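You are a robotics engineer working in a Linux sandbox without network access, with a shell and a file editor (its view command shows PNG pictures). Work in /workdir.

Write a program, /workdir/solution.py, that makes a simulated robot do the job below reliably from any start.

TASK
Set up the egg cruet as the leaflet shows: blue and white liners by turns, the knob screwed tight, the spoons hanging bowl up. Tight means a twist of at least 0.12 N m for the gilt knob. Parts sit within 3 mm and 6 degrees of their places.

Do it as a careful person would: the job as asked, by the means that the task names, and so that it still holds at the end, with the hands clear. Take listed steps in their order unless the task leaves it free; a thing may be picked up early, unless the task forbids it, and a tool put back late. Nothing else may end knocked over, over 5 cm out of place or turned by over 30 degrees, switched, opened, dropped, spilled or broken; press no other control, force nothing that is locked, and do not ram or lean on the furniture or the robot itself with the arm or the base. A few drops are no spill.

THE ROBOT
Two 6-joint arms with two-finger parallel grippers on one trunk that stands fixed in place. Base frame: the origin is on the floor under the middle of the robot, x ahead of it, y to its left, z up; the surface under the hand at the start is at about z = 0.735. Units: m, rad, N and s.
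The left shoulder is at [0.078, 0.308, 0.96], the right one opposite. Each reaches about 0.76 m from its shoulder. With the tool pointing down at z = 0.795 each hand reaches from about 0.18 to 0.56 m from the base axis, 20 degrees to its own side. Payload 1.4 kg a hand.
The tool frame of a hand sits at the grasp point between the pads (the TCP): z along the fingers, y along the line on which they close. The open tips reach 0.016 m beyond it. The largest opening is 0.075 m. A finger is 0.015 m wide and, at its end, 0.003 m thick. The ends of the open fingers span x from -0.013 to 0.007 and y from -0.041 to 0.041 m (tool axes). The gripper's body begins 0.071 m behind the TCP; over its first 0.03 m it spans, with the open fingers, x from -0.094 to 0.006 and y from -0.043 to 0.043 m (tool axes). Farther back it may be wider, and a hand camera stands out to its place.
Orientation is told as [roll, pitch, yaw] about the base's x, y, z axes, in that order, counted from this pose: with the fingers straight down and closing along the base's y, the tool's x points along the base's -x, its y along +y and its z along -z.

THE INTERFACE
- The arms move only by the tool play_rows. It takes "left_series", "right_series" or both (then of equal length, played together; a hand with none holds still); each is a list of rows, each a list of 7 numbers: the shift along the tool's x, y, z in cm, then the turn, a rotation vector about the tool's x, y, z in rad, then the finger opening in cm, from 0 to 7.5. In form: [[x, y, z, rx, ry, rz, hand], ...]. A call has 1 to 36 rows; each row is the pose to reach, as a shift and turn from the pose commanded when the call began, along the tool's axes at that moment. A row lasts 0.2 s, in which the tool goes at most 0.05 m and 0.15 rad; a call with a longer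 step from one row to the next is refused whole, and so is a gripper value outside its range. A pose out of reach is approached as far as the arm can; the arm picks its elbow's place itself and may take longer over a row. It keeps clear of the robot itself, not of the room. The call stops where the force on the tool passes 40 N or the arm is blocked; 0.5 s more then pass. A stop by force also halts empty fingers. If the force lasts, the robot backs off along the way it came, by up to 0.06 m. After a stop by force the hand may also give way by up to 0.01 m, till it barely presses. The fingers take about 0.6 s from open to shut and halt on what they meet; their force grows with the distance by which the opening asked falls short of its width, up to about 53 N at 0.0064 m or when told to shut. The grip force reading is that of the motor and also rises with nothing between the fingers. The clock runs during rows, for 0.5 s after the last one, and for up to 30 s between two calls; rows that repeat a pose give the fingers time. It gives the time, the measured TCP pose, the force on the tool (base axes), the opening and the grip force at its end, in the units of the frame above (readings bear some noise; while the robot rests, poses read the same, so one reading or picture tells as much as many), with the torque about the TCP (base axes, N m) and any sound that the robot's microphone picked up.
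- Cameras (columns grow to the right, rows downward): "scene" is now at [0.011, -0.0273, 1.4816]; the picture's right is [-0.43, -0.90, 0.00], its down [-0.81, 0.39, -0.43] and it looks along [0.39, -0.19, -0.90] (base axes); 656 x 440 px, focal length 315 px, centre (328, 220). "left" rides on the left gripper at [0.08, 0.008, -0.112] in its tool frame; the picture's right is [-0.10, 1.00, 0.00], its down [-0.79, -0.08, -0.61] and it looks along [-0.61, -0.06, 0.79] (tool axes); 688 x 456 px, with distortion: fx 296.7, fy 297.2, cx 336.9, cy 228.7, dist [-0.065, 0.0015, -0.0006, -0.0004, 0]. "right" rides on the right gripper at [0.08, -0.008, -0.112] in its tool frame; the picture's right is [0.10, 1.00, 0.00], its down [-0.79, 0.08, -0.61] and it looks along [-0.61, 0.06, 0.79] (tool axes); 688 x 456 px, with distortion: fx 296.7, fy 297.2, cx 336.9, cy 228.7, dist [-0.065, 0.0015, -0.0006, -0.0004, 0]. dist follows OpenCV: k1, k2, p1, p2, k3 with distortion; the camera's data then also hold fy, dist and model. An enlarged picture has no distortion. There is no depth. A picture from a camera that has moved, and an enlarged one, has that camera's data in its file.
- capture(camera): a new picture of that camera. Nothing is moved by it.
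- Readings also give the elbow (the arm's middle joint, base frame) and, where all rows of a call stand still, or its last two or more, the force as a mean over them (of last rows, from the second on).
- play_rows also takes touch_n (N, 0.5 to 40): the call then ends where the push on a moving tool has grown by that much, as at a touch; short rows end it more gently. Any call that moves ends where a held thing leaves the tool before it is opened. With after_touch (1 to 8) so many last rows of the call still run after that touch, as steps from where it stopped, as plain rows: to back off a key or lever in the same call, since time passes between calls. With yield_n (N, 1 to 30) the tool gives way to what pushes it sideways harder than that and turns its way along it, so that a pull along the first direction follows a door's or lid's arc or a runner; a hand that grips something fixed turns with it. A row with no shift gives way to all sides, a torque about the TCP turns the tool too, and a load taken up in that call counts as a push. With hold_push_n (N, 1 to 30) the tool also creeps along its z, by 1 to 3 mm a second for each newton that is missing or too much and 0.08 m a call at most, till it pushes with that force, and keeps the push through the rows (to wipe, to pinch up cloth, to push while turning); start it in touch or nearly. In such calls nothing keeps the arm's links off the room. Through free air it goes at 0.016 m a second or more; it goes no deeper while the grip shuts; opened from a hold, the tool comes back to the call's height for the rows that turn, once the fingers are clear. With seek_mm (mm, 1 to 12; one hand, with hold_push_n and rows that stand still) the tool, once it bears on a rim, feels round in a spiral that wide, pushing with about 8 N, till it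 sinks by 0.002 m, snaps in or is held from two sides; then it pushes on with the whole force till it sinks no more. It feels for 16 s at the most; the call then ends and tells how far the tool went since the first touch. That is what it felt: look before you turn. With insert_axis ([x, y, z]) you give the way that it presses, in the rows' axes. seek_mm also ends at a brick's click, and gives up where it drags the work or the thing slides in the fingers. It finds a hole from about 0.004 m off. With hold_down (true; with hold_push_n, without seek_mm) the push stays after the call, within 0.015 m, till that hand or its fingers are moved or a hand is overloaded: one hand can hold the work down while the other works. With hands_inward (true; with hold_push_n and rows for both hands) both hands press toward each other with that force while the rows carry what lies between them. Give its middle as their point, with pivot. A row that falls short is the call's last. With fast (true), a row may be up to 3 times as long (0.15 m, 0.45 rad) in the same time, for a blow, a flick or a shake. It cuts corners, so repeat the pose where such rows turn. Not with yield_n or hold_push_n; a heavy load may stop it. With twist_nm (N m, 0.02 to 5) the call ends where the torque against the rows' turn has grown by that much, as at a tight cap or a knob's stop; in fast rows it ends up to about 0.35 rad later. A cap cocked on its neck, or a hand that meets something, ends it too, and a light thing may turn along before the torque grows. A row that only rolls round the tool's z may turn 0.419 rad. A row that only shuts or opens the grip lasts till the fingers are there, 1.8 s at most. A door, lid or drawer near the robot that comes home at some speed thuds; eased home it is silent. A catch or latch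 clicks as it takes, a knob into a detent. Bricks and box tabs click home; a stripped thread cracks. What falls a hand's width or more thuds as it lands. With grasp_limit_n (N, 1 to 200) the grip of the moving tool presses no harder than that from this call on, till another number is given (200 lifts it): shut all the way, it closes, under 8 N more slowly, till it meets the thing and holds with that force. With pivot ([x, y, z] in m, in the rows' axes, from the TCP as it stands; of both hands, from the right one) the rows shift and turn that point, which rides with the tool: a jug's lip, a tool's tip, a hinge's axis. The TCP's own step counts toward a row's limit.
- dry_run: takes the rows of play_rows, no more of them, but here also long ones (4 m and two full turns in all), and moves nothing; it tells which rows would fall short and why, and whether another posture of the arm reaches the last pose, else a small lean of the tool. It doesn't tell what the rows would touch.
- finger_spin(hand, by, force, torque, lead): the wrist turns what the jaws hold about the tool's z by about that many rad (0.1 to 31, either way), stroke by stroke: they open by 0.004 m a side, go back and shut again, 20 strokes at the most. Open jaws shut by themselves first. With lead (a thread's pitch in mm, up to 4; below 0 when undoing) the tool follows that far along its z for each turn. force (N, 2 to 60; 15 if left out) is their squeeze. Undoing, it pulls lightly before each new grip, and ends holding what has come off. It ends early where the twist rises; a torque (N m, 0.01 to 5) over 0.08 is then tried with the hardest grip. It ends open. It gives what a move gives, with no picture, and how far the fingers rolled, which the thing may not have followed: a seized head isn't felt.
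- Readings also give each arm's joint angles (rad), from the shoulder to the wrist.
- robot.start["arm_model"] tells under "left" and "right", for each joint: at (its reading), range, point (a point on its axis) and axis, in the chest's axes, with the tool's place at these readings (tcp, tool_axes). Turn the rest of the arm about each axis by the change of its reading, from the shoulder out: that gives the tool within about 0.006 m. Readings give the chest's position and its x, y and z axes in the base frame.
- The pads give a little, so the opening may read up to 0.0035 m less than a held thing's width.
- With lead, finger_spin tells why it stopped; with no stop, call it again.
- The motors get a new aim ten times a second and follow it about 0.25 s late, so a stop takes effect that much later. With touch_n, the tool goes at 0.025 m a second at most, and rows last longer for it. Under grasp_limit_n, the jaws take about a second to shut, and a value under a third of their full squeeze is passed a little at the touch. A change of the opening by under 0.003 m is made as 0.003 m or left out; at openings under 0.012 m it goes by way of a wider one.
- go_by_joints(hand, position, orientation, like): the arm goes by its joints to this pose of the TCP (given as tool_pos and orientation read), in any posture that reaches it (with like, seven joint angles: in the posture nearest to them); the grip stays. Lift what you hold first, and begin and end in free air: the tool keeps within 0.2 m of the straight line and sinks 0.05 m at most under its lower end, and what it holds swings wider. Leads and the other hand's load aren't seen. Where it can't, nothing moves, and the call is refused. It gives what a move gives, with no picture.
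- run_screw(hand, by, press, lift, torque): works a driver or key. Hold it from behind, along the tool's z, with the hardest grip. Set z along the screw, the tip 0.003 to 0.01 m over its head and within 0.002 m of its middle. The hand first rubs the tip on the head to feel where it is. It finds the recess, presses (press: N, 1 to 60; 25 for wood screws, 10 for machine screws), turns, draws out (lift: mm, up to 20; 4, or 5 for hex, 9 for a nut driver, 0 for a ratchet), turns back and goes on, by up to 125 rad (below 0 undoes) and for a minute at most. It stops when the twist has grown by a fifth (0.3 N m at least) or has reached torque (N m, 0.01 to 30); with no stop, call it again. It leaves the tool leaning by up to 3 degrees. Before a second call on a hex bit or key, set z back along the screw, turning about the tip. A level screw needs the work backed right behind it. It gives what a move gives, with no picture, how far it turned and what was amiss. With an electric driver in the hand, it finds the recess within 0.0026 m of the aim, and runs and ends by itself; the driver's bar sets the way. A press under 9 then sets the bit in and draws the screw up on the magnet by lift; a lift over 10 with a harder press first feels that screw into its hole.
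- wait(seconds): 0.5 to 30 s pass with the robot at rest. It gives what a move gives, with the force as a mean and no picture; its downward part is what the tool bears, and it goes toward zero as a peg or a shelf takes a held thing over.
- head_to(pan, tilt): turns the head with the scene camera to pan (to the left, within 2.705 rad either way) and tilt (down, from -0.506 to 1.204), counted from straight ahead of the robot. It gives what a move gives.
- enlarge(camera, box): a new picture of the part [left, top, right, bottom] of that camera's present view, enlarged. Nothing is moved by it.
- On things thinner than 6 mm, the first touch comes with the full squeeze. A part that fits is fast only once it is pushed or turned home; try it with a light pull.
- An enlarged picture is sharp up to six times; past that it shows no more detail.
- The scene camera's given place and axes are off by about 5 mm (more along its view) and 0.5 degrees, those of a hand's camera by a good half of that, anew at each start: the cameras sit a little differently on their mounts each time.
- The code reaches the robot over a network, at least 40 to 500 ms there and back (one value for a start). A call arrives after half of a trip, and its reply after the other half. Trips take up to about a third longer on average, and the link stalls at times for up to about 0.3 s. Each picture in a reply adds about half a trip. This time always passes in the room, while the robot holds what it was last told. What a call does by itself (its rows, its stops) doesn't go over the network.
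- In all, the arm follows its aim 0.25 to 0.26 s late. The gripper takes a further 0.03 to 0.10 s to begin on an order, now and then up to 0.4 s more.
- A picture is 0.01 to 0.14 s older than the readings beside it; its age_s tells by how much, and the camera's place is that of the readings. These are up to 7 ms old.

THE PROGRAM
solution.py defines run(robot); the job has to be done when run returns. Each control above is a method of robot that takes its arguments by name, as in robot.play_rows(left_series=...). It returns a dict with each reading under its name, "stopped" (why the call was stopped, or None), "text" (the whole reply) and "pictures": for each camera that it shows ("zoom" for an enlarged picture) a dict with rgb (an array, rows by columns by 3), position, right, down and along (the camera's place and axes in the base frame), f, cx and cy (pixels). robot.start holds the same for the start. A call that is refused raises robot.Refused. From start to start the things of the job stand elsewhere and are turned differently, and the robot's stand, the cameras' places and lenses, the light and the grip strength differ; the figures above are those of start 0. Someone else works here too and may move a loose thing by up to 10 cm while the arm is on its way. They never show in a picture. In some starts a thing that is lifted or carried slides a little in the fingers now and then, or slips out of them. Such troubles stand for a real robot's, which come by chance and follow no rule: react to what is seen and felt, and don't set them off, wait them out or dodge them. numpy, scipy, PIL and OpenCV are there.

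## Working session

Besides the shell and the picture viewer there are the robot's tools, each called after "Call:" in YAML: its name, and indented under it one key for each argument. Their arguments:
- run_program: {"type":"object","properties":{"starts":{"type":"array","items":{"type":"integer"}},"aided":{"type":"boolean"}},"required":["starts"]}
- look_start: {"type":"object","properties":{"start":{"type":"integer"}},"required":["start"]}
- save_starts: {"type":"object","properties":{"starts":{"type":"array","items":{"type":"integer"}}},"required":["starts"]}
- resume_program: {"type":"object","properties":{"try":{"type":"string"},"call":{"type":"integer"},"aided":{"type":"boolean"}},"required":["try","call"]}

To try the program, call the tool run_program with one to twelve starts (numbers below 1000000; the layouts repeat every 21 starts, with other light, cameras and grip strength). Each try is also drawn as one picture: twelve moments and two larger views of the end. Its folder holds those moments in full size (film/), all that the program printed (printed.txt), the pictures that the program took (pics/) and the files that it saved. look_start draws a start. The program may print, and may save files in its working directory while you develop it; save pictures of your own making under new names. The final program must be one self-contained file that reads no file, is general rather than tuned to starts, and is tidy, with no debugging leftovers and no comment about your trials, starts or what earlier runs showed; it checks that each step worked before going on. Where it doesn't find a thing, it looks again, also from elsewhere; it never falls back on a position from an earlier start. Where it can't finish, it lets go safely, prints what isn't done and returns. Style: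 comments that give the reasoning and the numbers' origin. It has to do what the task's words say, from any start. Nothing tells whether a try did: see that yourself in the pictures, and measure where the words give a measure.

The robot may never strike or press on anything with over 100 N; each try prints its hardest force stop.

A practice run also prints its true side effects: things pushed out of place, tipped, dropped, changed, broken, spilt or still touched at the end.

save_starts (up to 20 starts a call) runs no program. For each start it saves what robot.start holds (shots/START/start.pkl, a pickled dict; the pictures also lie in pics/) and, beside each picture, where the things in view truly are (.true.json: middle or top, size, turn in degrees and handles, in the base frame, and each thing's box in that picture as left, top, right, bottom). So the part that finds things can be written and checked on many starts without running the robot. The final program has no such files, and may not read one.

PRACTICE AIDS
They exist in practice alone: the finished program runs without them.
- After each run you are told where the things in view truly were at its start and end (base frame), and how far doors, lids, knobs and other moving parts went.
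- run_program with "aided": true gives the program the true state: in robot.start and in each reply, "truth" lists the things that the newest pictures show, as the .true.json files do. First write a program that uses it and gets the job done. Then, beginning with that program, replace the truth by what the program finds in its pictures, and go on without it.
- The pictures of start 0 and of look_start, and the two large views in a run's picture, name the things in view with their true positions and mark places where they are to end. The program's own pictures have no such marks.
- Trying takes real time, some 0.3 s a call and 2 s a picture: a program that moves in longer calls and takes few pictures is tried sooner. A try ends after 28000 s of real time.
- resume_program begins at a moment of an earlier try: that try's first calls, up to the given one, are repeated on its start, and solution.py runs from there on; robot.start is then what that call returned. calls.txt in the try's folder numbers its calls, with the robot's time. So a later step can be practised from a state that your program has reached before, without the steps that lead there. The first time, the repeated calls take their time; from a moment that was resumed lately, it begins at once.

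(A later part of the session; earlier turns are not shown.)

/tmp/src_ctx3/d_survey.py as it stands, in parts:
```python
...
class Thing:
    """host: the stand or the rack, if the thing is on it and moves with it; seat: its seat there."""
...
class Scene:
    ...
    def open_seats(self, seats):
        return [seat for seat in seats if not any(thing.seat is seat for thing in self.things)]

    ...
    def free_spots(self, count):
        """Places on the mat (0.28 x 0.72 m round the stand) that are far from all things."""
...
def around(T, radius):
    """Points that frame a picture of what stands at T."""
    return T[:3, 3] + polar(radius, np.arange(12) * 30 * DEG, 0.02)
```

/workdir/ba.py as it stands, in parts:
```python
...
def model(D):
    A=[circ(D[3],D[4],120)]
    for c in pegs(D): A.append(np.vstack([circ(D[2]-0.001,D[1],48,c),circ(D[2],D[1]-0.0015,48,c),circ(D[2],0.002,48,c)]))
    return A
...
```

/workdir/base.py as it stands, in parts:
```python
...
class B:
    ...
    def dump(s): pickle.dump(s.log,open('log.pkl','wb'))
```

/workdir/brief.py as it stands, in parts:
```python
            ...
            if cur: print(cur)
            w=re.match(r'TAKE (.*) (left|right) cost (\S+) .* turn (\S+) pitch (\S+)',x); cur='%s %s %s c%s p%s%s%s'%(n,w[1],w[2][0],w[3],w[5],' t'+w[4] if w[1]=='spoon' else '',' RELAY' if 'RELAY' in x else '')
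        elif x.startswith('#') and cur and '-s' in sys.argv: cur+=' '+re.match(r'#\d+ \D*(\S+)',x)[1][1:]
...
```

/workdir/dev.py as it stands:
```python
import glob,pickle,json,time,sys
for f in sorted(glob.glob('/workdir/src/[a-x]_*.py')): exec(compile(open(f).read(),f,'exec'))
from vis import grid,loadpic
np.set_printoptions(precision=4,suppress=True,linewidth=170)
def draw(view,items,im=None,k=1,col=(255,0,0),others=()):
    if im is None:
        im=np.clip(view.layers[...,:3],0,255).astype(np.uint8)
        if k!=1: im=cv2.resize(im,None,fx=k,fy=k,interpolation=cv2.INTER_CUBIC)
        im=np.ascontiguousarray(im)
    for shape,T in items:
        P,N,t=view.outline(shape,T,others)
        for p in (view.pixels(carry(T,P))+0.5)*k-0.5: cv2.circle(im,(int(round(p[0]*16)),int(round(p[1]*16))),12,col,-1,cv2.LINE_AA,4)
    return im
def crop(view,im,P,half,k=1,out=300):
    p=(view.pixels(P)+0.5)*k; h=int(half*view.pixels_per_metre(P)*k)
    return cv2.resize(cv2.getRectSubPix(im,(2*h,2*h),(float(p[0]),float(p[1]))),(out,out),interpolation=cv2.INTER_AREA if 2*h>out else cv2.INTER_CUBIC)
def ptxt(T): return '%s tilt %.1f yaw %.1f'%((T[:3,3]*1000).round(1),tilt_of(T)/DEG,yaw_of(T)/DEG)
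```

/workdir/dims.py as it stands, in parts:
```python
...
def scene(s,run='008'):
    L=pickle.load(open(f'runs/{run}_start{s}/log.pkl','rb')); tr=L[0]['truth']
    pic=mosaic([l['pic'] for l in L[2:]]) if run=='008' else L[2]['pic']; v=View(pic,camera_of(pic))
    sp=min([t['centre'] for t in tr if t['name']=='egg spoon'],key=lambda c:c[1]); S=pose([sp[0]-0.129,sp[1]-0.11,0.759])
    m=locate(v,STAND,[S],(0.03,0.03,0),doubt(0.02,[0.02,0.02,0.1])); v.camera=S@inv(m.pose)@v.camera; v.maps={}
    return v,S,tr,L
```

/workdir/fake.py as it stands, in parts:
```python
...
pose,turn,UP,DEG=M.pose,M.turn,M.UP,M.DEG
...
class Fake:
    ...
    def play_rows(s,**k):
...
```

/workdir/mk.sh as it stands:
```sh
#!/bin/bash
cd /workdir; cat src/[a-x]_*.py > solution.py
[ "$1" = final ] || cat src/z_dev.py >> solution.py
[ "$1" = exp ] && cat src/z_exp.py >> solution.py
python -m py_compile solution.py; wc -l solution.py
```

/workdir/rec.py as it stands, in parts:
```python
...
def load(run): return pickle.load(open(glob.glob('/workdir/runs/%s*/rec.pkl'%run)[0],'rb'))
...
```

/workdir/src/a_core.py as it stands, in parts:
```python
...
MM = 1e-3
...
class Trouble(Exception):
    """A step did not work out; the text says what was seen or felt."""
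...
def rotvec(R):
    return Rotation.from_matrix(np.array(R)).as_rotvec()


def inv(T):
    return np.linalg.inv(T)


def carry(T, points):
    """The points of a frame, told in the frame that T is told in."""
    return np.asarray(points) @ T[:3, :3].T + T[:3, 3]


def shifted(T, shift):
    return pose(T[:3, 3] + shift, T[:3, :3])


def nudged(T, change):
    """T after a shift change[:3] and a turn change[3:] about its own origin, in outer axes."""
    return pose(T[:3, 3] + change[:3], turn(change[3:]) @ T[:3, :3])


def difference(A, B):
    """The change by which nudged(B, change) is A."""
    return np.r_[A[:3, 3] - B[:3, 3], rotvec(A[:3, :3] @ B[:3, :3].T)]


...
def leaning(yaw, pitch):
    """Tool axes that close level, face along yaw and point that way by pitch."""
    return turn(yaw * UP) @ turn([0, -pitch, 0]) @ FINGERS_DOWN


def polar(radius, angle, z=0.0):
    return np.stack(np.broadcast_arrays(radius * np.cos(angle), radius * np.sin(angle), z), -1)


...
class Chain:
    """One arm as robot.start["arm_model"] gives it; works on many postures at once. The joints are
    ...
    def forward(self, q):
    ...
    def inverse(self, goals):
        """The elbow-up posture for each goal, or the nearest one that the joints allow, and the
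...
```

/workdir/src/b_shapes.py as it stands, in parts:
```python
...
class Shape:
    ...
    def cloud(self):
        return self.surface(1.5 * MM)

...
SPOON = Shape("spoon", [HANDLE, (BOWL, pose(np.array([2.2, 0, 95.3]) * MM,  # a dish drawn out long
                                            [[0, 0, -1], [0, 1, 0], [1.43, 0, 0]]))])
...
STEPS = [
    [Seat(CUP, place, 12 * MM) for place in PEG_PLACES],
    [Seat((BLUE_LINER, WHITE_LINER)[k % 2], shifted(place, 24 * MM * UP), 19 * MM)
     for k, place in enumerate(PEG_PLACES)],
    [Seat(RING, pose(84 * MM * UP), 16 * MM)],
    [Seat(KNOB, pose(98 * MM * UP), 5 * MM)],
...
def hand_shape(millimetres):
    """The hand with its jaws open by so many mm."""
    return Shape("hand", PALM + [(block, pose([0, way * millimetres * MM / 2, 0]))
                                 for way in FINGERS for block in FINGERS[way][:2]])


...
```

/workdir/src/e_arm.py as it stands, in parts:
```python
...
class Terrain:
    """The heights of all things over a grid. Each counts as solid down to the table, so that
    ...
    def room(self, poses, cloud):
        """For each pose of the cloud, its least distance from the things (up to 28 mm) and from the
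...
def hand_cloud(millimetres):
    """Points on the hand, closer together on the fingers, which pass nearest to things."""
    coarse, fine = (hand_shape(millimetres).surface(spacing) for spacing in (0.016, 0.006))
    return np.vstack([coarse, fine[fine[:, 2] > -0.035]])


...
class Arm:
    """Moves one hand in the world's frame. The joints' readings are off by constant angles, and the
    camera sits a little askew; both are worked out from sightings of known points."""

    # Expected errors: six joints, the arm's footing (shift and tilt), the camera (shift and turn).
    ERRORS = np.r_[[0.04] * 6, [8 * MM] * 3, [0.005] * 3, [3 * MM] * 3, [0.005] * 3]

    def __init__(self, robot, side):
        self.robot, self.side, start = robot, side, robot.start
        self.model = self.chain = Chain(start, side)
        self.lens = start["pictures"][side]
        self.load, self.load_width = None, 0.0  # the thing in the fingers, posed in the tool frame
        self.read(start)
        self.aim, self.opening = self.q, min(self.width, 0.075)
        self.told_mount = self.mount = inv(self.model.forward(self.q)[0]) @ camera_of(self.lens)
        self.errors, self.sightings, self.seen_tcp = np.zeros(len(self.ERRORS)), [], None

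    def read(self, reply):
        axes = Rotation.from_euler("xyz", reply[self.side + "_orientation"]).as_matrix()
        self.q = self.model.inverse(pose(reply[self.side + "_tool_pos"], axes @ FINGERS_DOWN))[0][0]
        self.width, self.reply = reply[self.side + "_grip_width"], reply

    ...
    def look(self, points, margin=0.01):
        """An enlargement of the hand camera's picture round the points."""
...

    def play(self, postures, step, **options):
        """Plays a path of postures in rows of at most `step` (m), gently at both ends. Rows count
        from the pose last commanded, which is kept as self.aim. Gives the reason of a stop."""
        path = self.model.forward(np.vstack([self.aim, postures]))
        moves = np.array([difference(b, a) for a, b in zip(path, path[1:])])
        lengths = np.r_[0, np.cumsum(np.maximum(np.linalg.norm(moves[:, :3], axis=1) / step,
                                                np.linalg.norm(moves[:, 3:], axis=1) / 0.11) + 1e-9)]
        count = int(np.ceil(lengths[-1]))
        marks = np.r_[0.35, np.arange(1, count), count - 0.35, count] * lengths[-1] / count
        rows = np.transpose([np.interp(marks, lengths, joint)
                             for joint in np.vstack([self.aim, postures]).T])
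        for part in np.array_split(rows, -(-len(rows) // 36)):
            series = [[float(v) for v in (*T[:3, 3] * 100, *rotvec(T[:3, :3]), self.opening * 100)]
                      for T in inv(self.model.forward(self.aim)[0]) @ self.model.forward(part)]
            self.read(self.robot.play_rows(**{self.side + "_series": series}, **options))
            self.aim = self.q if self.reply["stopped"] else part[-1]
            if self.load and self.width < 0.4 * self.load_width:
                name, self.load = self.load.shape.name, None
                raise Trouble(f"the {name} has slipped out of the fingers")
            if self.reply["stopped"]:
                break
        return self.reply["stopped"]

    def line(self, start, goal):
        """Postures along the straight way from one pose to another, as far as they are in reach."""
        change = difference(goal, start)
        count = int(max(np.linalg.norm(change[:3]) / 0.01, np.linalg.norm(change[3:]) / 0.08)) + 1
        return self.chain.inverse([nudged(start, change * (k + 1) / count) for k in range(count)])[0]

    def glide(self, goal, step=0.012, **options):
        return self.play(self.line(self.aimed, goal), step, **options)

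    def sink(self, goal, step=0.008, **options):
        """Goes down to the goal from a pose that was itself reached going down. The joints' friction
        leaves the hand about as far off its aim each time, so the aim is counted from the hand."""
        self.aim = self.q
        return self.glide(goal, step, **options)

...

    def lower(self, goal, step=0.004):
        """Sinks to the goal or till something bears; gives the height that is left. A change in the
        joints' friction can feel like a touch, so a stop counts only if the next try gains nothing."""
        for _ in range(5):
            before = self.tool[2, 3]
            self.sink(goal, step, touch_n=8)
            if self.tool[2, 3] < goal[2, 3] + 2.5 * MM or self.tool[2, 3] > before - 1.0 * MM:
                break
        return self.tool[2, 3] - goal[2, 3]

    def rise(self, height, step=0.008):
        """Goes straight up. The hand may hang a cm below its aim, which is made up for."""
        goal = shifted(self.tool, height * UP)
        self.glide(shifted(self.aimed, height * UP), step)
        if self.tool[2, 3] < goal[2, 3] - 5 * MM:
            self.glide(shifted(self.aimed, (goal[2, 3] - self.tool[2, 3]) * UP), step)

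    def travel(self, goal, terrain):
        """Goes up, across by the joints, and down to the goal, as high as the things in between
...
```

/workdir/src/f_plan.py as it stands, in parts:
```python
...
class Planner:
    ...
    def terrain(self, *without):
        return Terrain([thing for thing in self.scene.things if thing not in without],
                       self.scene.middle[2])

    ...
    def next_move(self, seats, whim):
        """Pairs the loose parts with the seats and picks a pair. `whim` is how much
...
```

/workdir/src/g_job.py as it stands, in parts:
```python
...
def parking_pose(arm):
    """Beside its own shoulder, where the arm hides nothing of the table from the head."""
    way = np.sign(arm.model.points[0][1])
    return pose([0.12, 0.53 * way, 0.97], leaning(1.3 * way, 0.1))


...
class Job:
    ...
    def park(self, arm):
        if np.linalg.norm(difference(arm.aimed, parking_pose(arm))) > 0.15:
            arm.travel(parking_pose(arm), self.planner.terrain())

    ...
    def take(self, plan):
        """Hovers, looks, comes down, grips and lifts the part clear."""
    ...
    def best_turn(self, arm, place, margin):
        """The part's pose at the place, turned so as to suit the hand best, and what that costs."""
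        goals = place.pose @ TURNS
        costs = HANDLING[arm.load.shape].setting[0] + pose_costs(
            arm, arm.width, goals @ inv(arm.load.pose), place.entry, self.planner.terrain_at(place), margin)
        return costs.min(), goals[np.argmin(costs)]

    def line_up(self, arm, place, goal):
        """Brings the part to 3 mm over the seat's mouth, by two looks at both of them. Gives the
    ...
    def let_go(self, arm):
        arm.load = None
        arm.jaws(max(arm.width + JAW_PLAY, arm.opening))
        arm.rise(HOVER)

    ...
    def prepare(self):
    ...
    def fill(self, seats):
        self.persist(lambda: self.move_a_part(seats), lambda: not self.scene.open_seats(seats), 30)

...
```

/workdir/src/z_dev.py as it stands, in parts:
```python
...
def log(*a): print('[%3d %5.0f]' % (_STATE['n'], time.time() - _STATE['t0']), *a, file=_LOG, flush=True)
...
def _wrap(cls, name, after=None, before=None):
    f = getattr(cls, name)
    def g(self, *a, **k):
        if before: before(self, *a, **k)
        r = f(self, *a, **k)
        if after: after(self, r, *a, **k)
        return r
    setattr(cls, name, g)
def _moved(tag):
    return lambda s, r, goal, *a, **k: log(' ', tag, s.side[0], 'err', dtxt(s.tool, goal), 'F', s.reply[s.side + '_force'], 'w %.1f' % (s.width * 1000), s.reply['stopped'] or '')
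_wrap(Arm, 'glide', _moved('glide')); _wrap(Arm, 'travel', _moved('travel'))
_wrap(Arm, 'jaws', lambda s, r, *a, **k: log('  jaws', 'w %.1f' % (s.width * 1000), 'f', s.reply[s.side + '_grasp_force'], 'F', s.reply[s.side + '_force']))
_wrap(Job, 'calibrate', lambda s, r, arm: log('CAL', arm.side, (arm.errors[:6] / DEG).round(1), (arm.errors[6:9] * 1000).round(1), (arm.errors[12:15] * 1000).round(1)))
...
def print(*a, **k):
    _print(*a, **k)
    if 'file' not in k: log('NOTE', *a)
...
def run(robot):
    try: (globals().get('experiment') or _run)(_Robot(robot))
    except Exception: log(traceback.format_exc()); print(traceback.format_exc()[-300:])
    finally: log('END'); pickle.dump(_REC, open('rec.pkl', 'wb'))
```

```bash
cd /workdir; cat > fr.py <<'EOF'
from dev import *
np.set_printoptions(precision=1,suppress=True,linewidth=170)
for k in (4,3):
  D=pickle.load(open(f'runs/020_start{k}/fr.pkl','rb'))
  st=pickle.load(open(f'shots/{k}/start.pkl','rb')); C={s:Chain(st,s) for s in ('left','right')}
  J=Chain.JOINTS
  for side in C:
    c=C[side]
    for w in ('far','near'):
      for t in ('loop','rand','down'):
        R=[d for d in D if d[0]==side and d[1].startswith(w+' '+t)]
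        E=np.array([1000*difference(c.forward(d[3])[0],c.forward(d[2])[0]) for d in R]); Q=np.array([1000*(d[3]-d[2]) for d in R]); F=np.array([d[5] for d in R])
        print(k,side[0],w,t,'xyz',E.mean(0),E.std(0),'q sd',Q.std(0),'F',F.std(0))
D=pickle.load(open(f'runs/020_start3/fr.pkl','rb'))
for d in D:
    if d[0]=='right' and d[1] in('near loop','near down'): print(d[1],1000*(d[3]-d[2]),1000*difference(c.forward(d[3])[0],c.forward(d[2])[0])[:3],d[5])
EOF
python fr.py
```

```text
4 l far loop xyz [-0.1  0.1 -0.5  1.6  1.1  0.8] [1.  1.2 1.8 2.7 5.  2. ] q sd [ 3.1  7.5 13.5  9.1  3.9  3.5] F [5.7 1.1 1.9]
4 l far rand xyz [ 0.1  0.  -0.7  0.6  2.6  0.3] [0.7 1.4 2.3 3.5 5.4 3.7] q sd [ 2.5  6.8 11.4  7.2  3.8  2.8] F [5.4 1.1 1.4]
4 l far down xyz [-1.1 -0.1 -3.3  4.7  8.3 -0.8] [0.4 0.4 1.3 0.8 2.5 0.9] q sd [0.7 4.1 7.7 4.3 0.6 0.9] F [5.2 1.  1.6]
4 l near loop xyz [-0.7  0.2 -0.5  1.   1.8 -0.1] [0.9 0.5 1.5 4.9 6.4 3.4] q sd [3.  4.7 3.5 4.3 4.6 4.9] F [2.6 0.6 1.1]
4 l near rand xyz [-0.2  0.2 -0.9  0.7  1.4  0.9] [1.  1.1 1.1 2.8 5.  3.9] q sd [3.6 4.4 3.6 2.4 2.9 2.8] F [2.4 0.8 1.1]
4 l near down xyz [ 0.2 -0.2  0.8  2.2 -4.2  2.7] [0.6 0.5 0.9 0.8 2.7 1.3] q sd [1.6 2.4 2.8 1.7 0.7 1.8] F [1.2 0.5 0.7]
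4 r far loop xyz [-0.5 -0.2 -0.9 -0.   1.6 -0. ] [0.6 1.3 1.9 2.4 3.  2.6] q sd [ 3.1  4.5 10.   7.1  3.9  3.5] F [6.6 1.6 1.6]
4 r far rand xyz [-0.6  0.3  0.  -0.2  1.   0.7] [0.8 1.7 2.1 3.3 3.5 4. ] q sd [ 3.2  6.4 14.9  9.5  3.8  2.5] F [5.5 1.  1.6]
4 r far down xyz [-1.1  1.2 -2.7 -1.8  9.   2.4] [0.6 0.6 1.  0.6 2.9 1. ] q sd [1.2 5.  8.7 4.9 0.3 0.6] F [3.5 0.8 1. ]
4 r near loop xyz [-0.9 -0.2 -0.4 -0.8  1.5 -0.4] [1.1 0.6 1.4 3.1 6.8 2.4] q sd [2.9 4.7 2.6 3.4 2.8 4.2] F [2.2 0.9 1.3]
4 r near rand xyz [-0.8  0.4 -0.9  0.2  2.6  0.6] [0.9 1.  1.3 3.7 4.5 4.2] q sd [3.5 4.2 3.9 2.8 3.6 2.9] F [2.5 0.6 0.9]
4 r near down xyz [-0.5  1.   0.6  5.4 -2.3 -2.1] [0.5 0.6 0.8 0.6 2.7 1.2] q sd [1.8 2.5 2.8 2.2 0.5 1.3] F [1.3 0.5 0.5]
3 l far loop xyz [-0.3  0.1 -0.3  1.3  1.3 -0.1] [0.5 1.  1.7 3.3 3.8 2. ] q sd [2.6 3.9 6.9 5.4 4.  2.3] F [5.  1.2 1.3]
3 l far rand xyz [-0.5  0.4 -0.9  0.9  1.  -0.5] [0.6 1.5 2.6 2.7 5.  3.8] q sd [2.8 5.1 6.6 4.7 2.8 2.3] F [5.1 1.1 1.5]
3 l far down xyz [-0.9 -0.1 -2.8  3.5  3.7 -2.4] [0.4 0.4 0.9 0.6 3.4 0.9] q sd [ 0.8  6.3 11.5  7.8  0.6  0.6] F [3.7 1.  1.1]
3 l near loop xyz [-0.7  0.3 -1.   0.5  1.8 -0.4] [0.9 0.4 1.3 3.6 5.4 2.5] q sd [2.4 3.2 2.4 2.1 3.4 3.4] F [2.1 0.6 0.9]
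3 l near rand xyz [-0.5  0.1 -0.5 -0.1 -0.7  0.4] [0.9 0.9 1.1 2.8 5.1 3.8] q sd [2.6 3.9 3.5 3.3 2.9 3.3] F [1.6 0.6 0.7]
3 l near down xyz [-0.   0.3  0.8  2.1 -7.7  0.1] [0.4 0.4 0.6 0.4 1.7 1.3] q sd [1.2 1.9 2.2 1.6 0.5 0.8] F [1.4 0.7 0.6]
3 r far loop xyz [-0.4 -0.4 -0.1 -0.2  0.9 -1. ] [0.8 1.  2.  2.8 5.3 1.7] q sd [2.3 4.1 6.9 5.5 2.5 1.9] F [5.8 1.1 1.6]
3 r far rand xyz [-0.6 -0.3 -0.6 -0.6  1.6 -0.3] [0.5 1.2 1.9 2.6 4.1 3.3] q sd [2.4 4.8 8.4 6.7 3.3 2.2] F [6.5 1.3 1.6]
3 r far down xyz [-0.9  0.2 -3.7 -2.1 11.8  1.5] [0.4 0.5 0.9 0.6 2.  0.9] q sd [0.8 2.5 5.1 3.2 0.7 0.8] F [3.1 0.9 0.9]
3 r near loop xyz [-0.4 -0.2 -0.3 -1.1  0.8 -1.1] [0.9 0.4 1.2 3.9 6.  3. ] q sd [2.3 3.5 2.7 2.9 3.5 3.2] F [2.1 1.  0.9]
3 r near rand xyz [-0.3 -0.  -0.3 -0.7  0.1 -0.3] [0.7 0.6 1.  3.1 4.2 4.4] q sd [2.6 3.6 3.1 3.7 3.2 3.7] F [2.2 0.6 1. ]
3 r near down xyz [ 0.1  0.1  0.9  2.6 -5.  -1.2] [0.4 0.3 0.7 0.6 2.  0.9] q sd [0.9 2.1 2.5 1.8 0.6 0.8] F [1.  0.4 0.6]
near loop [ 0.6 -1.9  3.2 -5.2 -1.4 -3.7] [ 0.3  0.3 -0.3] [1.3 0.6 0.3]
near loop [-1.2 -4.4 -0.1 -4.5 -2.9 -3.9] [1.2 0.1 1.2] [0.7 0.  0.1]
near loop [-0.7 -4.1 -0.9 -1.9 -1.9 -0.4] [0.8 0.2 1.3] [-3.5 -1.9 -0.7]
near loop [-2.9 -6.   3.6 -4.9 -3.1  1.3] [ 0.4 -0.2  0.7] [ 0.5 -0.3 -0.5]
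near loop [-2.6 -4.5 -0.4 -2.5 -0.3 -3.4] [ 0.9 -0.7  1.2] [ 1.  -0.8  1.1]
near loop [-5.5 -5.5  2.4 -4.3 -4.8 -2.5] [ 0.6 -0.8  0.9] [1.6 0.4 1.3]
near loop [-0.8 -1.3  5.3 -2.1  3.   2. ] [-0.9 -0.8 -0.9] [-0.6  0.3 -0.3]
near loop [ 2.7 -0.8  6.3 -2.2  4.1  3.7] [-1.3  0.1 -1.3] [-0.3 -0.3 -0.7]
near loop [ 1.9  1.2  6.9 -0.4  2.5  3. ] [-2.  -0.  -1.9] [-1.4 -0.2 -1. ]
near loop [ 4.9  2.8  2.6 -0.   4.7  2. ] [-0.9  0.6 -1.4] [0.9 0.8 0.9]
near loop [0.9 5.5 0.5 2.7 4.1 6.3] [-0.8 -0.3 -1.7] [2.6 0.9 0.8]
near loop [-1.   4.3 -0.2  3.8  0.6  0.4] [-0.9 -0.5 -1.1] [ 4.1  2.1 -0.2]
near loop [1.  6.4 0.7 5.1 4.3 5.8] [-1.5 -0.4 -2. ] [0.4 1.3 0.2]
near loop [ 2.3  1.3  5.4 -0.3  4.9 -1.1] [-1.5 -0.3 -1.7] [-0.1 -0.4  0.5]
near loop [2.4 2.8 1.3 4.6 8.8 6.2] [-1.4 -0.6 -1.2] [-3.9 -0.2 -1.7]
near loop [2.  0.3 4.1 0.3 6.  4.6] [-1.1 -0.3 -1.2] [ 0.2  1.3 -0.2]
near loop [0.6 4.1 2.2 1.5 4.4 3.6] [-0.9 -0.5 -1.8] [1.4 0.1 0.6]
near loop [-0.   0.3  3.7  1.7  3.4  2. ] [-1.3 -0.6 -1.1] [2.6 0.5 1. ]
near loop [-1.7 -2.2  0.2 -2.1 -2.3 -4.3] [ 0.5 -0.3  0.7] [-0.5  0.4  1. ]
near loop [-1.8 -4.6  1.9 -0.2 -0.5 -0.5] [-0.3 -0.5  0.9] [-3.1 -1.6 -0.6]
near loop [-1.5 -3.5 -2.  -1.8 -2.7  1.4] [1.1 0.2 1.6] [-0.2  0.2  0.4]
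near loop [ 1.9 -3.   2.9 -0.5  0.1  0.1] [-0.7  0.5  0.2] [-4.4 -2.  -1.7]
near loop [-4.3 -1.6 -0.2 -1.1 -1.7 -0.3] [ 0.5 -1.   0.5] [ 0.4  0.6 -0.1]
near loop [-0.7  1.5 -4.4  4.4 -1.4 -3.6] [ 0.1 -0.1  0.7] [-3.6 -1.  -1.3]
near down [-0.9 -0.7  0.6 -0.2 -2.2  0.1] [-0.1  0.1  0.1] [0.3 0.2 1.3]
near down [-1.5 -2.2  1.4 -1.6 -1.8  1.4] [ 0.1 -0.1  0.3] [2.4 0.3 1.2]
near down [-1.8 -4.6  1.8 -2.4 -2.3  0.9] [ 0.2 -0.1  0.9] [ 0.7 -0.4  0.2]
near down [-1.8 -6.  -0.3 -1.8 -2.8 -0.2] [0.6 0.  1.8] [0.  0.3 0.7]
near down [-1.4 -6.   2.1 -1.4 -2.2  1.3] [-0.1  0.   1.2] [ 0.6 -0.1  0.2]
near down [-2.1 -6.9 -0.5 -0.7 -2.8  0.4] [ 0.5 -0.1  2.1] [ 0.   0.3 -0.3]
near down [-1.9 -6.4  3.5 -2.4 -2.3  0.8] [-0.2 -0.2  1. ] [-0.1  0.4  0.7]
near down [-1.3 -3.7 -1.7  0.2 -2.2  1.4] [0.6 0.1 1.5] [ 0.  -0.1  0.4]
near down [ 0.3 -7.7  1.2 -0.5 -1.1  0.9] [0.  0.3 1.9] [2.9 0.5 1.1]
near down [-1.6 -5.7  1.7 -2.9 -1.1  1. ] [ 0.5 -0.2  1.2] [0.1 0.7 0.2]
near down [-1.  -8.   5.1 -2.4 -2.4 -0.4] [-0.6  0.   1.1] [ 0.5 -0.2  0. ]
near down [ 0.4 -7.   5.9 -4.2 -2.2  1.1] [-0.5  0.5  0.6] [0.9 0.1 0.8]
near down [ 0.6 -0.8  3.7 -4.  -1.5  1.6] [-0.   0.5 -0.7] [ 0.1 -0.4  1.4]
near down [-1.8 -2.1  4.8 -5.9 -2.8 -1. ] [ 0.2 -0.1 -0.6] [ 0.3  0.3 -0.3]
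near down [-1.5 -2.  -0.8 -0.3 -2.7 -0.7] [0.3 0.  0.8] [0.3 0.  0.8]
near down [-0.9 -4.2  0.7 -3.4 -1.2 -0.3] [0.7 0.  1. ] [0.7 0.3 0.2]
near down [-0.7 -6.4  4.5 -5.1 -1.2 -0.1] [0.1 0.  0.7] [ 0.2  0.2 -0.2]
near down [ 0.3 -2.8 -2.8  0.4 -2.3  1. ] [0.7 0.6 1.5] [0.4 0.3 1.1]
near down [ 1.  -4.8  2.2 -4.3 -1.   1.6] [0.5 0.6 0.8] [-0.4  1.   0.6]
near down [-0.  -5.6  1.3 -1.  -2.3  0.7] [0.  0.4 1.3] [-0.2  1.1  0.7]
near down [ 1.  -6.2  4.5 -3.5 -2.2  1.7] [-0.3  0.7  0.7] [-2.6 -1.   0.2]
near down [-0.2 -7.1  5.9 -4.2 -2.3  0.5] [-0.5  0.3  0.6] [0.5 0.2 0.8]
near down [-1.1 -7.   6.8 -5.1 -2.4 -0.4] [-0.5  0.   0.4] [0.5 0.2 1.5]
near down [-0.6 -5.6  3.6 -4.9 -1.   2. ] [0.4 0.1 0.7] [-1.6  0.2 -0.4]
```

```bash
cd /workdir; cat > fr.py <<'EOF'
from dev import *
np.set_printoptions(precision=2,suppress=True,linewidth=170)
rows=[]
for k in (4,3):
  D=pickle.load(open(f'runs/020_start{k}/fr.pkl','rb'))
  st=pickle.load(open(f'shots/{k}/start.pkl','rb')); C={s:Chain(st,s) for s in ('left','right')}
  for a,b in zip(D,D[1:]):
    if a[0]==b[0] and a[1].split()[0]==b[1].split()[0] and 'still' not in b[1]:
        c=C[a[0]]; T=c.forward(b[2])[0]; Jm=np.array([difference(c.forward(b[2]+1e-5*e)[0],T)/1e-5 for e in np.eye(6)]).T
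        Jt=Jm[:3]+np.cross(Jm[3:].T,[0,0,-0.09]).T
        rows.append((a[2]-a[3],b[2]-a[2],b[2]-b[3],Jt,'far' in b[1],b[1].split()[1]))
L0,DC,L1,Jt,far,tag=map(np.array,zip(*rows))
def rep(name,pred):
    E=1000*(Jt@(L1-pred)[...,None])[...,0]
    print(name,' '.join('%s %s %s'%('far' if f else 'near',t,np.sqrt((E[(far==f)&(tag==t)]**2).mean(0))) for f in (1,0) for t in ('loop','rand','down')))
rep('zero',0*L0); rep('keep',L0)
def play(p): B,g=p[:6]*1e-3,p[6:12]*1e-3; return np.clip(L0-g+DC,-B,B)+g
def soft(p): B,g,s=p[:6]*1e-3,p[6:12]*1e-3,p[12:18]*1e-3; w=np.exp(-np.abs(DC)/np.abs(s)); return g+p[18]*w*np.clip(L0-g,-B,B)+(1-w)*B*np.sign(DC)
for name,f,p0 in (('play',play,np.r_[[4]*6,[0]*6]),('soft',soft,np.r_[[4]*6,[0]*6,[5]*6,1])):
    p=least_squares(lambda p:np.r_[1000*(Jt@(L1-f(p))[...,None]).ravel(),100*(L1-f(p)).ravel()],p0).x; print(p); rep(name,f(p))
EOF
python fr.py
```

```text
zero far loop [1.17 1.04 1.95] far rand [1.07 1.52 2.34] far down [1.86 0.73 3.33] near loop [1.69 0.62 1.51] near rand [1.32 1.06 1.29] near down [0.81 0.92 1.06]
keep far loop [1.14 0.78 2.17] far rand [1.35 2.32 3.49] far down [1.   0.57 1.68] near loop [1.25 0.63 0.84] near rand [1.75 1.54 1.75] near down [0.82 0.51 0.97]
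[ 2.25  3.93  1.01  1.07  2.61  2.11  0.28 -0.29 -2.74  0.96  0.05 -0.28]
play far loop [0.91 0.67 1.83] far rand [0.97 0.91 1.81] far down [1.02 0.54 1.47] near loop [0.78 0.56 0.71] near rand [0.92 0.74 0.7 ] near down [0.94 0.59 0.66]
[ 2.75  5.13  1.77  2.36  3.32  2.98  0.27  0.17 -3.09  0.98  0.17 -0.41  5.78  7.49 20.97 26.86 10.76 14.06  0.85]
soft far loop [0.82 0.62 1.59] far rand [0.99 0.88 1.75] far down [0.87 0.52 1.27] near loop [0.87 0.54 0.61] near rand [0.97 0.7  0.7 ] near down [0.92 0.56 0.6 ]
```

```bash
cd /workdir; python rec.py 019_start4 94r 98+99 110r 118+120
```

```text
(no output)
```

View /workdir/pics/r.png

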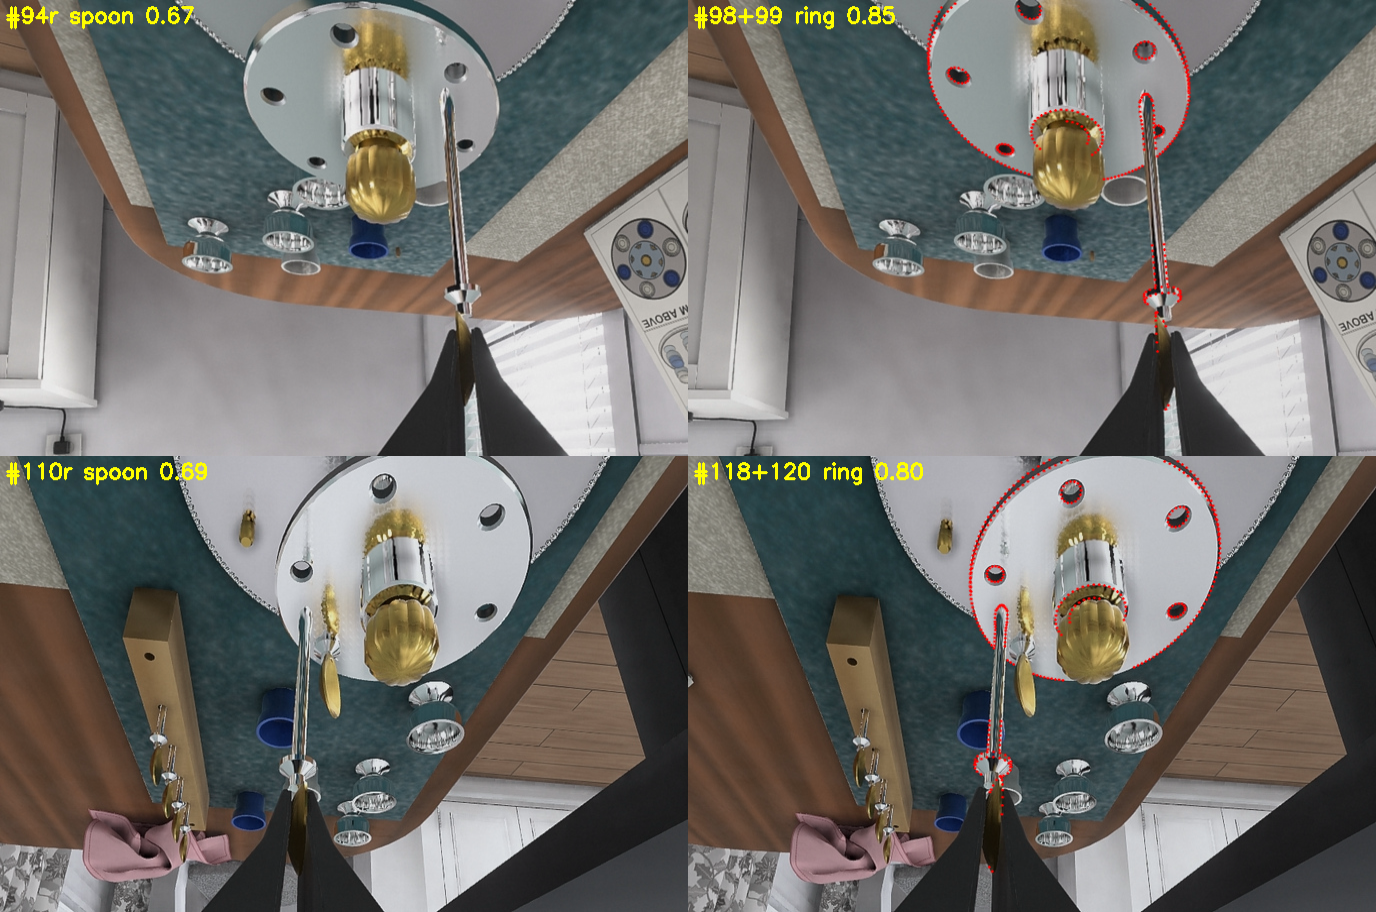

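```bash
cd /workdir; python - <<'EOF'
import re
s=open('src/e_arm.py').read()
a=s.index('    def play(self'); b=s.index('    def line(self')
s=s[:a]+'''    def play(self, postures, step, **options):
        """Plays a path of postures in rows of at most `step` (m), gently at both ends. Each joint is
        led by as much as it trails through friction. Gives the reason of a stop."""
        postures = np.vstack([self.aim, postures])
        path = self.model.forward(postures)
        moves = np.array([difference(b, a) for a, b in zip(path, path[1:])])
        lengths = np.r_[0, np.cumsum(np.maximum(np.linalg.norm(moves[:, :3], axis=1) / step,
                                                np.linalg.norm(moves[:, 3:], axis=1) / 0.11) + 1e-9)]
        count = int(np.ceil(lengths[-1]))
        marks = np.r_[0.35, np.arange(1, count), count - 0.35, count] * lengths[-1] / count
        rows = np.transpose([np.interp(marks, lengths, joint) for joint in postures.T])
        for part in np.array_split(rows, -(-len(rows) // 36)):
            origin, series = inv(self.model.forward(self.aim + self.lead)[0]), []
            for q in part:  # rows count from the pose last commanded
                kept = np.exp(-np.abs(q - self.aim) / 0.003)
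                self.aim, self.lead = q, kept * self.lead + (1 - kept) * self.TRAIL * np.sign(q - self.aim)
                T = origin @ self.model.forward(self.aim + self.lead)[0]
                series.append([float(v) for v in (*T[:3, 3] * 100, *rotvec(T[:3, :3]), self.opening * 100)])
            self.read(self.robot.play_rows(**{self.side + "_series": series}, **options))
            if self.reply["stopped"]:
                self.aim, self.lead = self.q, 0.0
            if self.load and self.width < 0.4 * self.load_width:
                name, self.load = self.load.shape.name, None
                raise Trouble(f"the {name} has slipped out of the fingers")
            if self.reply["stopped"]:
                break
        return self.reply["stopped"]

'''+s[b:]
s=s.replace('''        self.aim = self.q
        return self.glide(goal, step, **options)''','''        return self.glide(nudged(goal, difference(self.aimed, self.tool)), step, **options)''')
s=s.replace('''        self.aim, self.opening = self.q, min(self.width, 0.075)''','''        self.aim, self.lead, self.opening = self.q, 0.0, min(self.width, 0.075)''')
s=s.replace('''[3 * MM] * 3, [0.005] * 3]
''','''[3 * MM] * 3, [0.005] * 3]
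    TRAIL = np.array([2.8, 5.5, 2.0, 2.4, 3.3, 3.0]) * 1e-3  # rad: how far friction leaves each joint behind
''')
a=s.index('    def lower(self'); b=s.index('    def rise(self')
s=s[:a]+'''    def lower(self, goal, step=0.004):
        """Sinks to the goal or till something bears; gives the height that is left."""
        stalls = 0
        for _ in range(5):
            before = self.tool[2, 3]
            self.sink(goal, step, touch_n=15)
            stalls += self.tool[2, 3] > before - 1.5 * MM
            if self.tool[2, 3] < goal[2, 3] + 2 * MM or self.bearing > 6 or stalls == 2:
                break
        return self.tool[2, 3] - goal[2, 3]

    @property
    def bearing(self):
        return self.reply[self.side + "_force"][2]

'''+s[b:]
open('src/e_arm.py','w').write(s)
s=open('src/z_dev.py').read()
s=s.replace('''_wrap(Arm, 'jaws',''','''_LAG = []
_wrap(Arm, 'play', lambda s, r, *a, **k: _LAG.append((_STATE['n'], s.side, s.aim, s.lead, s.q, r, s.reply[s.side + '_force'], s.load is not None)))
_wrap(Arm, 'jaws',''')
s=s.replace("pickle.dump(_REC, open('rec.pkl', 'wb'))","pickle.dump(_REC, open('rec.pkl', 'wb')); pickle.dump(_LAG, open('lag.pkl', 'wb'))")
s=s.replace("lambda s, r, goal, *a, **k: log(' ', tag,","lambda s, r, goal, *a, **k: log(' ', tag,").replace("_wrap(Arm, 'glide', _moved('glide'));","_wrap(Arm, 'sink', _moved('sink')); _wrap(Arm, 'rise', lambda s, r, h, *a: _moved('rise')(s, r, s.aimed));")
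open('src/z_dev.py','w').write(s)
EOF
cat > src/z_exp.py <<'EOF'
def experiment(robot):
    job = Job(robot); job.prepare(); scene = job.scene; shots = []
    job.fill(STEPS[2])
    stand = scene.stand.pose
    def shot(tag, arm, pts, margin, **more):
        v = arm.look(pts, margin); shots.append(dict(tag=tag, n=_STATE['n'], pic={k: v.picture[k] for k in ('rgb', 'f', 'cx', 'cy')}, camera=v.camera, side=arm.side, tool=arm.tool, width=arm.width, stand=stand, **more)); return v
    try:
      for trial in range(3):
        plan = job.planner.next_move(scene.open_seats(STEPS[4]), 0.0); arm = plan.arm; other = job.arms[arm is job.arms[0]]
        job.take(plan); held0 = arm.load.pose.copy()
        def spoon(): return arm.tool @ arm.load.pose
        def both(tag):
            shot(tag + ' tip', arm, carry(spoon(), [[0, 0, 0]]), 0.01, T=spoon()); shot(tag + ' collar', arm, carry(spoon(), [[0, 0, 0.08]]), 0.01, T=spoon())
            shot(tag + ' all', arm, carry(spoon(), SPOON.cloud[::20]), 0.01, T=spoon())
        both('lifted')
        cost, goal = job.best_turn(arm, plan.place, 0)
        arm.travel(shifted(goal @ inv(arm.load.pose), (0.073 + 0.018) * UP), job.planner.terrain())
        tool = job.line_up(arm, plan.place, goal); both('lined')
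        shot('lined ring', arm, around(shifted(stand, 0.07 * UP), 0.055), 0.01, T=spoon())
        # a second view from the other hand
        middle = spoon()[:3, 3] + 0.03 * UP; poses = []
        for az, pitch, far in product(range(-180, 180, 10), (10, 20, 30, 40), (0.27, 0.31)):
            R = leaning(az * DEG, pitch * DEG); eye = middle + far * polar(-np.sin((pitch + 25) * DEG), az * DEG, np.cos((pitch + 25) * DEG)); poses.append(pose(eye - R @ other.mount[:3, 3], R))
        poses = np.array(poses); terrain = Terrain(scene.things + [Thing(hand_shape(5), arm.tool)], scene.middle[2])
        ok = (other.chain.inverse(poses)[1] > 0.01) & (terrain.room(poses, hand_cloud(75)) > 0.027) & ((poses[:, 1, 3] - middle[1]) * np.sign(other.model.points[0][1]) > 0.05)
        if ok.any():
            side = np.abs((poses[ok][:, :3, 3] - middle) @ arm.tool[:3, 1]); other.opening = 0.075
            other.travel(poses[ok][np.argmax(side)], terrain)
            shot('other ring', other, np.vstack([around(shifted(stand, 0.07 * UP), 0.055), carry(spoon(), SPOON.cloud[::20])]), 0.01, T=spoon())
            shot('other tip', other, carry(spoon(), [[0, 0, 0]]), 0.01, T=spoon()); shot('other collar', other, carry(spoon(), [[0, 0, 0.08]]), 0.01, T=spoon())
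            other.travel(parking_pose(other), terrain)
        along_ = arm.tool[:3, 0] * [1, 1, 0]; along_ /= np.linalg.norm(along_)
        for off in (0, 3.5, -3.5, 7, -7):
            if off: arm.sink(shifted(tool, 0.079 * UP + off * MM * along_), 0.003); arm.sink(shifted(tool, 0.076 * UP + off * MM * along_), 0.003)
            left = arm.lower(shifted(tool, 0.061 * UP + off * MM * along_), 0.003); both('probe')
            if left < 4 * MM: break
            arm.rise(0.010)
        arm.lower(shifted(tool, -0.002 * UP + off * MM * along_)); job.let_go(arm)
        shot('seated', arm, np.vstack([around(shifted(stand, 0.07 * UP), 0.055), carry(goal, SPOON.cloud[::20])]), 0.01, T=goal)
        scene.things.append(Thing(SPOON, goal, scene.stand, plan.place.seat)); job.park(arm)
      arm = job.arms[1]; arm.opening = 0.0
      for spot in scene.free_spots(2):
        T = pose(spot + 0.1 * UP, leaning(np.arctan2(*(spot - arm.model.points[0])[1::-1]), 0.35)); log('SPOT', spot, arm.chain.inverse(T)[1])
        arm.travel(T, job.planner.terrain())
        for n in (8, 12, 16, 20):
            count = 0
            for k in range(4):
                arm.glide(T); count += bool(arm.glide(shifted(T, -0.05 * UP), 0.004, touch_n=n))
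            log('FALSE', n, count)
        for d in np.arange(0.022, -0.004, -0.003):
            arm.glide(shifted(T, (d - 0.1) * UP), 0.004); log('PRESS %.0f' % (d * 1000), ((arm.tool[:3, 3] - spot) * 1000).round(1), arm.reply['right_force'], arm.reply['stopped'])
            if arm.reply['stopped']: break
        arm.glide(T)
    finally: pickle.dump(shots, open('shots.pkl', 'wb'))
EOF
./mk.sh exp; python fake.py 4 2>&1 | tail -3
```

```text
1733 solution.py
AttributeError: 'FV' object has no attribute 'picture'

4 389
```

Call:
run_program:
  starts: [4,3]

```text
start 4: the program ran to its end; ended at 212 s after 111 calls; force stops 0; side effects: egg spoon is still touched; picture: runs/021_start4/film.png
truly, at the start (base frame, m): silver egg cup middle [0.335, -0.033, 0.764], turned -90.0 degrees; blue china liner middle [0.459, -0.011, 0.76], turned 91.0 degrees; silver egg cup middle [0.424, -0.369, 0.764], turned -65.0 degrees; white china liner middle [0.431, 0.092, 0.76], turned 55.0 degrees; silver egg cup middle [0.357, 0.079, 0.764], turned 155.0 degrees; blue china liner middle [0.486, 0.163, 0.76], turned -5.0 degrees; silver egg cup middle [0.406, -0.461, 0.764], turned 129.0 degrees; white china liner middle [0.507, -0.35, 0.76], turned 147.0 degrees; silver egg cup middle [0.361, 0.168, 0.764], turned -31.0 degrees; blue china liner middle [0.485, -0.473, 0.76], turned 127.0 degrees; silver egg cup middle [0.335, -0.537, 0.764], turned -90.0 degrees; white china liner middle [0.425, -0.537, 0.76], turned -90.0 degrees; spoon ring middle [0.629, -0.471, 0.75], turned 22.0 degrees; egg spoon middle [0.549, -0.093, 0.798], turned -90.0 degrees; egg spoon middle [0.549, -0.043, 0.798], turned -90.0 degrees; egg spoon middle [0.549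, 0.007, 0.798], turned -90.0 degrees
truly, at the end (base frame, m): silver egg cup middle [0.335, -0.033, 0.764], turned -90.0 degrees; blue china liner middle [0.459, -0.011, 0.76], turned 91.0 degrees; silver egg cup middle [0.423, -0.371, 0.764], turned -64.0 degrees; white china liner middle [0.431, 0.092, 0.76], turned 55.0 degrees; silver egg cup middle [0.357, 0.079, 0.764], turned 155.0 degrees; blue china liner middle [0.486, 0.163, 0.76], turned -5.0 degrees; silver egg cup middle [0.406, -0.461, 0.764], turned 129.0 degrees; white china liner middle [0.507, -0.35, 0.76], turned 147.0 degrees; silver egg cup middle [0.361, 0.168, 0.764], turned -30.0 degrees; blue china liner middle [0.485, -0.473, 0.76], turned 127.0 degrees; silver egg cup middle [0.335, -0.537, 0.764], turned -90.0 degrees; white china liner middle [0.425, -0.537, 0.76], turned -90.0 degrees; spoon ring middle [0.448, -0.314, 0.764], turned 8.0 degrees; egg spoon middle [0.5, -0.271, 0.761], turned 82.0 degrees; egg spoon middle [0.549, -0.043, 0.798], turned -90.0 degrees; egg spoon middle [0.549, 0.007, 0.798], turned -90.0 degrees
_host(arm, view, stand, 0.008, shape.at(T))
                 ~~~~~~~~~~~~~~~^^^^^^^^^^^^^^^^^^^^^^^^^^^^^^^^^^^^^^
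  File "solution.py", line 1347, in sight_host
    raise Trouble(f"the {arm.side} hand can't make out the {host.shape.name}")
<run_path>.Trouble: the left hand can't make out the stand

start 3: the program ran to its end; ended at 240 s after 117 calls; force stops 0; side effects: egg spoon is still touched; picture: runs/021_start3/film.png
truly, at the start (base frame, m): silver egg cup middle [0.444, 0.102, 0.764], turned 15.0 degrees; blue china liner middle [0.324, 0.109, 0.76], turned 127.0 degrees; silver egg cup middle [0.548, -0.102, 0.764], turned 166.0 degrees; white china liner middle [0.284, 0.229, 0.76], turned 112.0 degrees; silver egg cup middle [0.577, 0.302, 0.76], turned -148.0 degrees; blue china liner middle [0.426, 0.264, 0.76], turned -15.0 degrees; silver egg cup middle [0.262, -0.201, 0.764], turned -27.0 degrees; white china liner middle [0.369, -0.242, 0.76], turned 139.0 degrees; silver egg cup middle [0.35, 0.337, 0.764], turned 80.0 degrees; blue china liner middle [0.375, -0.305, 0.76], turned -90.0 degrees; silver egg cup middle [0.285, -0.311, 0.764], turned 125.0 degrees; white china liner middle [0.375, -0.387, 0.76], turned -90.0 degrees; spoon ring middle [0.545, -0.219, 0.752], turned -5.0 degrees; egg spoon middle [0.499, 0.057, 0.798], turned -90.0 degrees; egg spoon middle [0.499, 0.107, 0.798], turned -90.0 degrees; egg spoon middle [0.499, 0.157, 0.798], turned -90.0 degrees
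truly, at the end (base frame, m): silver egg cup middle [0.444, 0.102, 0.764], turned 15.0 degrees; blue china liner middle [0.324, 0.109, 0.76], turned 127.0 degrees; silver egg cup middle [0.548, -0.102, 0.764], turned 166.0 degrees; white china liner middle [0.284, 0.229, 0.76], turned 112.0 degrees; silver egg cup middle [0.577, 0.302, 0.76], turned -148.0 degrees; blue china liner middle [0.426, 0.264, 0.76], turned -15.0 degrees; silver egg cup middle [0.262, -0.201, 0.764], turned -27.0 degrees; white china liner middle [0.362, -0.245, 0.76], turned 130.0 degrees; silver egg cup middle [0.35, 0.337, 0.764], turned 80.0 degrees; blue china liner middle [0.353, -0.311, 0.76], turned -107.0 degrees; silver egg cup middle [0.285, -0.311, 0.764], turned 125.0 degrees; white china liner middle [0.375, -0.387, 0.76], turned -90.0 degrees; spoon ring middle [0.404, -0.291, 0.761], turned 131.0 degrees; egg spoon middle [0.499, 0.057, 0.798], turned -90.0 degrees; egg spoon middle [0.378, -0.095, 0.764], turned -113.0 degrees; egg spoon middle [0.389, -0.089, 0.914], turned -31.0 degrees
_host(arm, view, stand, 0.008, shape.at(T))
                 ~~~~~~~~~~~~~~~^^^^^^^^^^^^^^^^^^^^^^^^^^^^^^^^^^^^^^
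  File "solution.py", line 1347, in sight_host
    raise Trouble(f"the {arm.side} hand can't make out the {host.shape.name}")
<run_path>.Trouble: the left hand can't make out the stand
```

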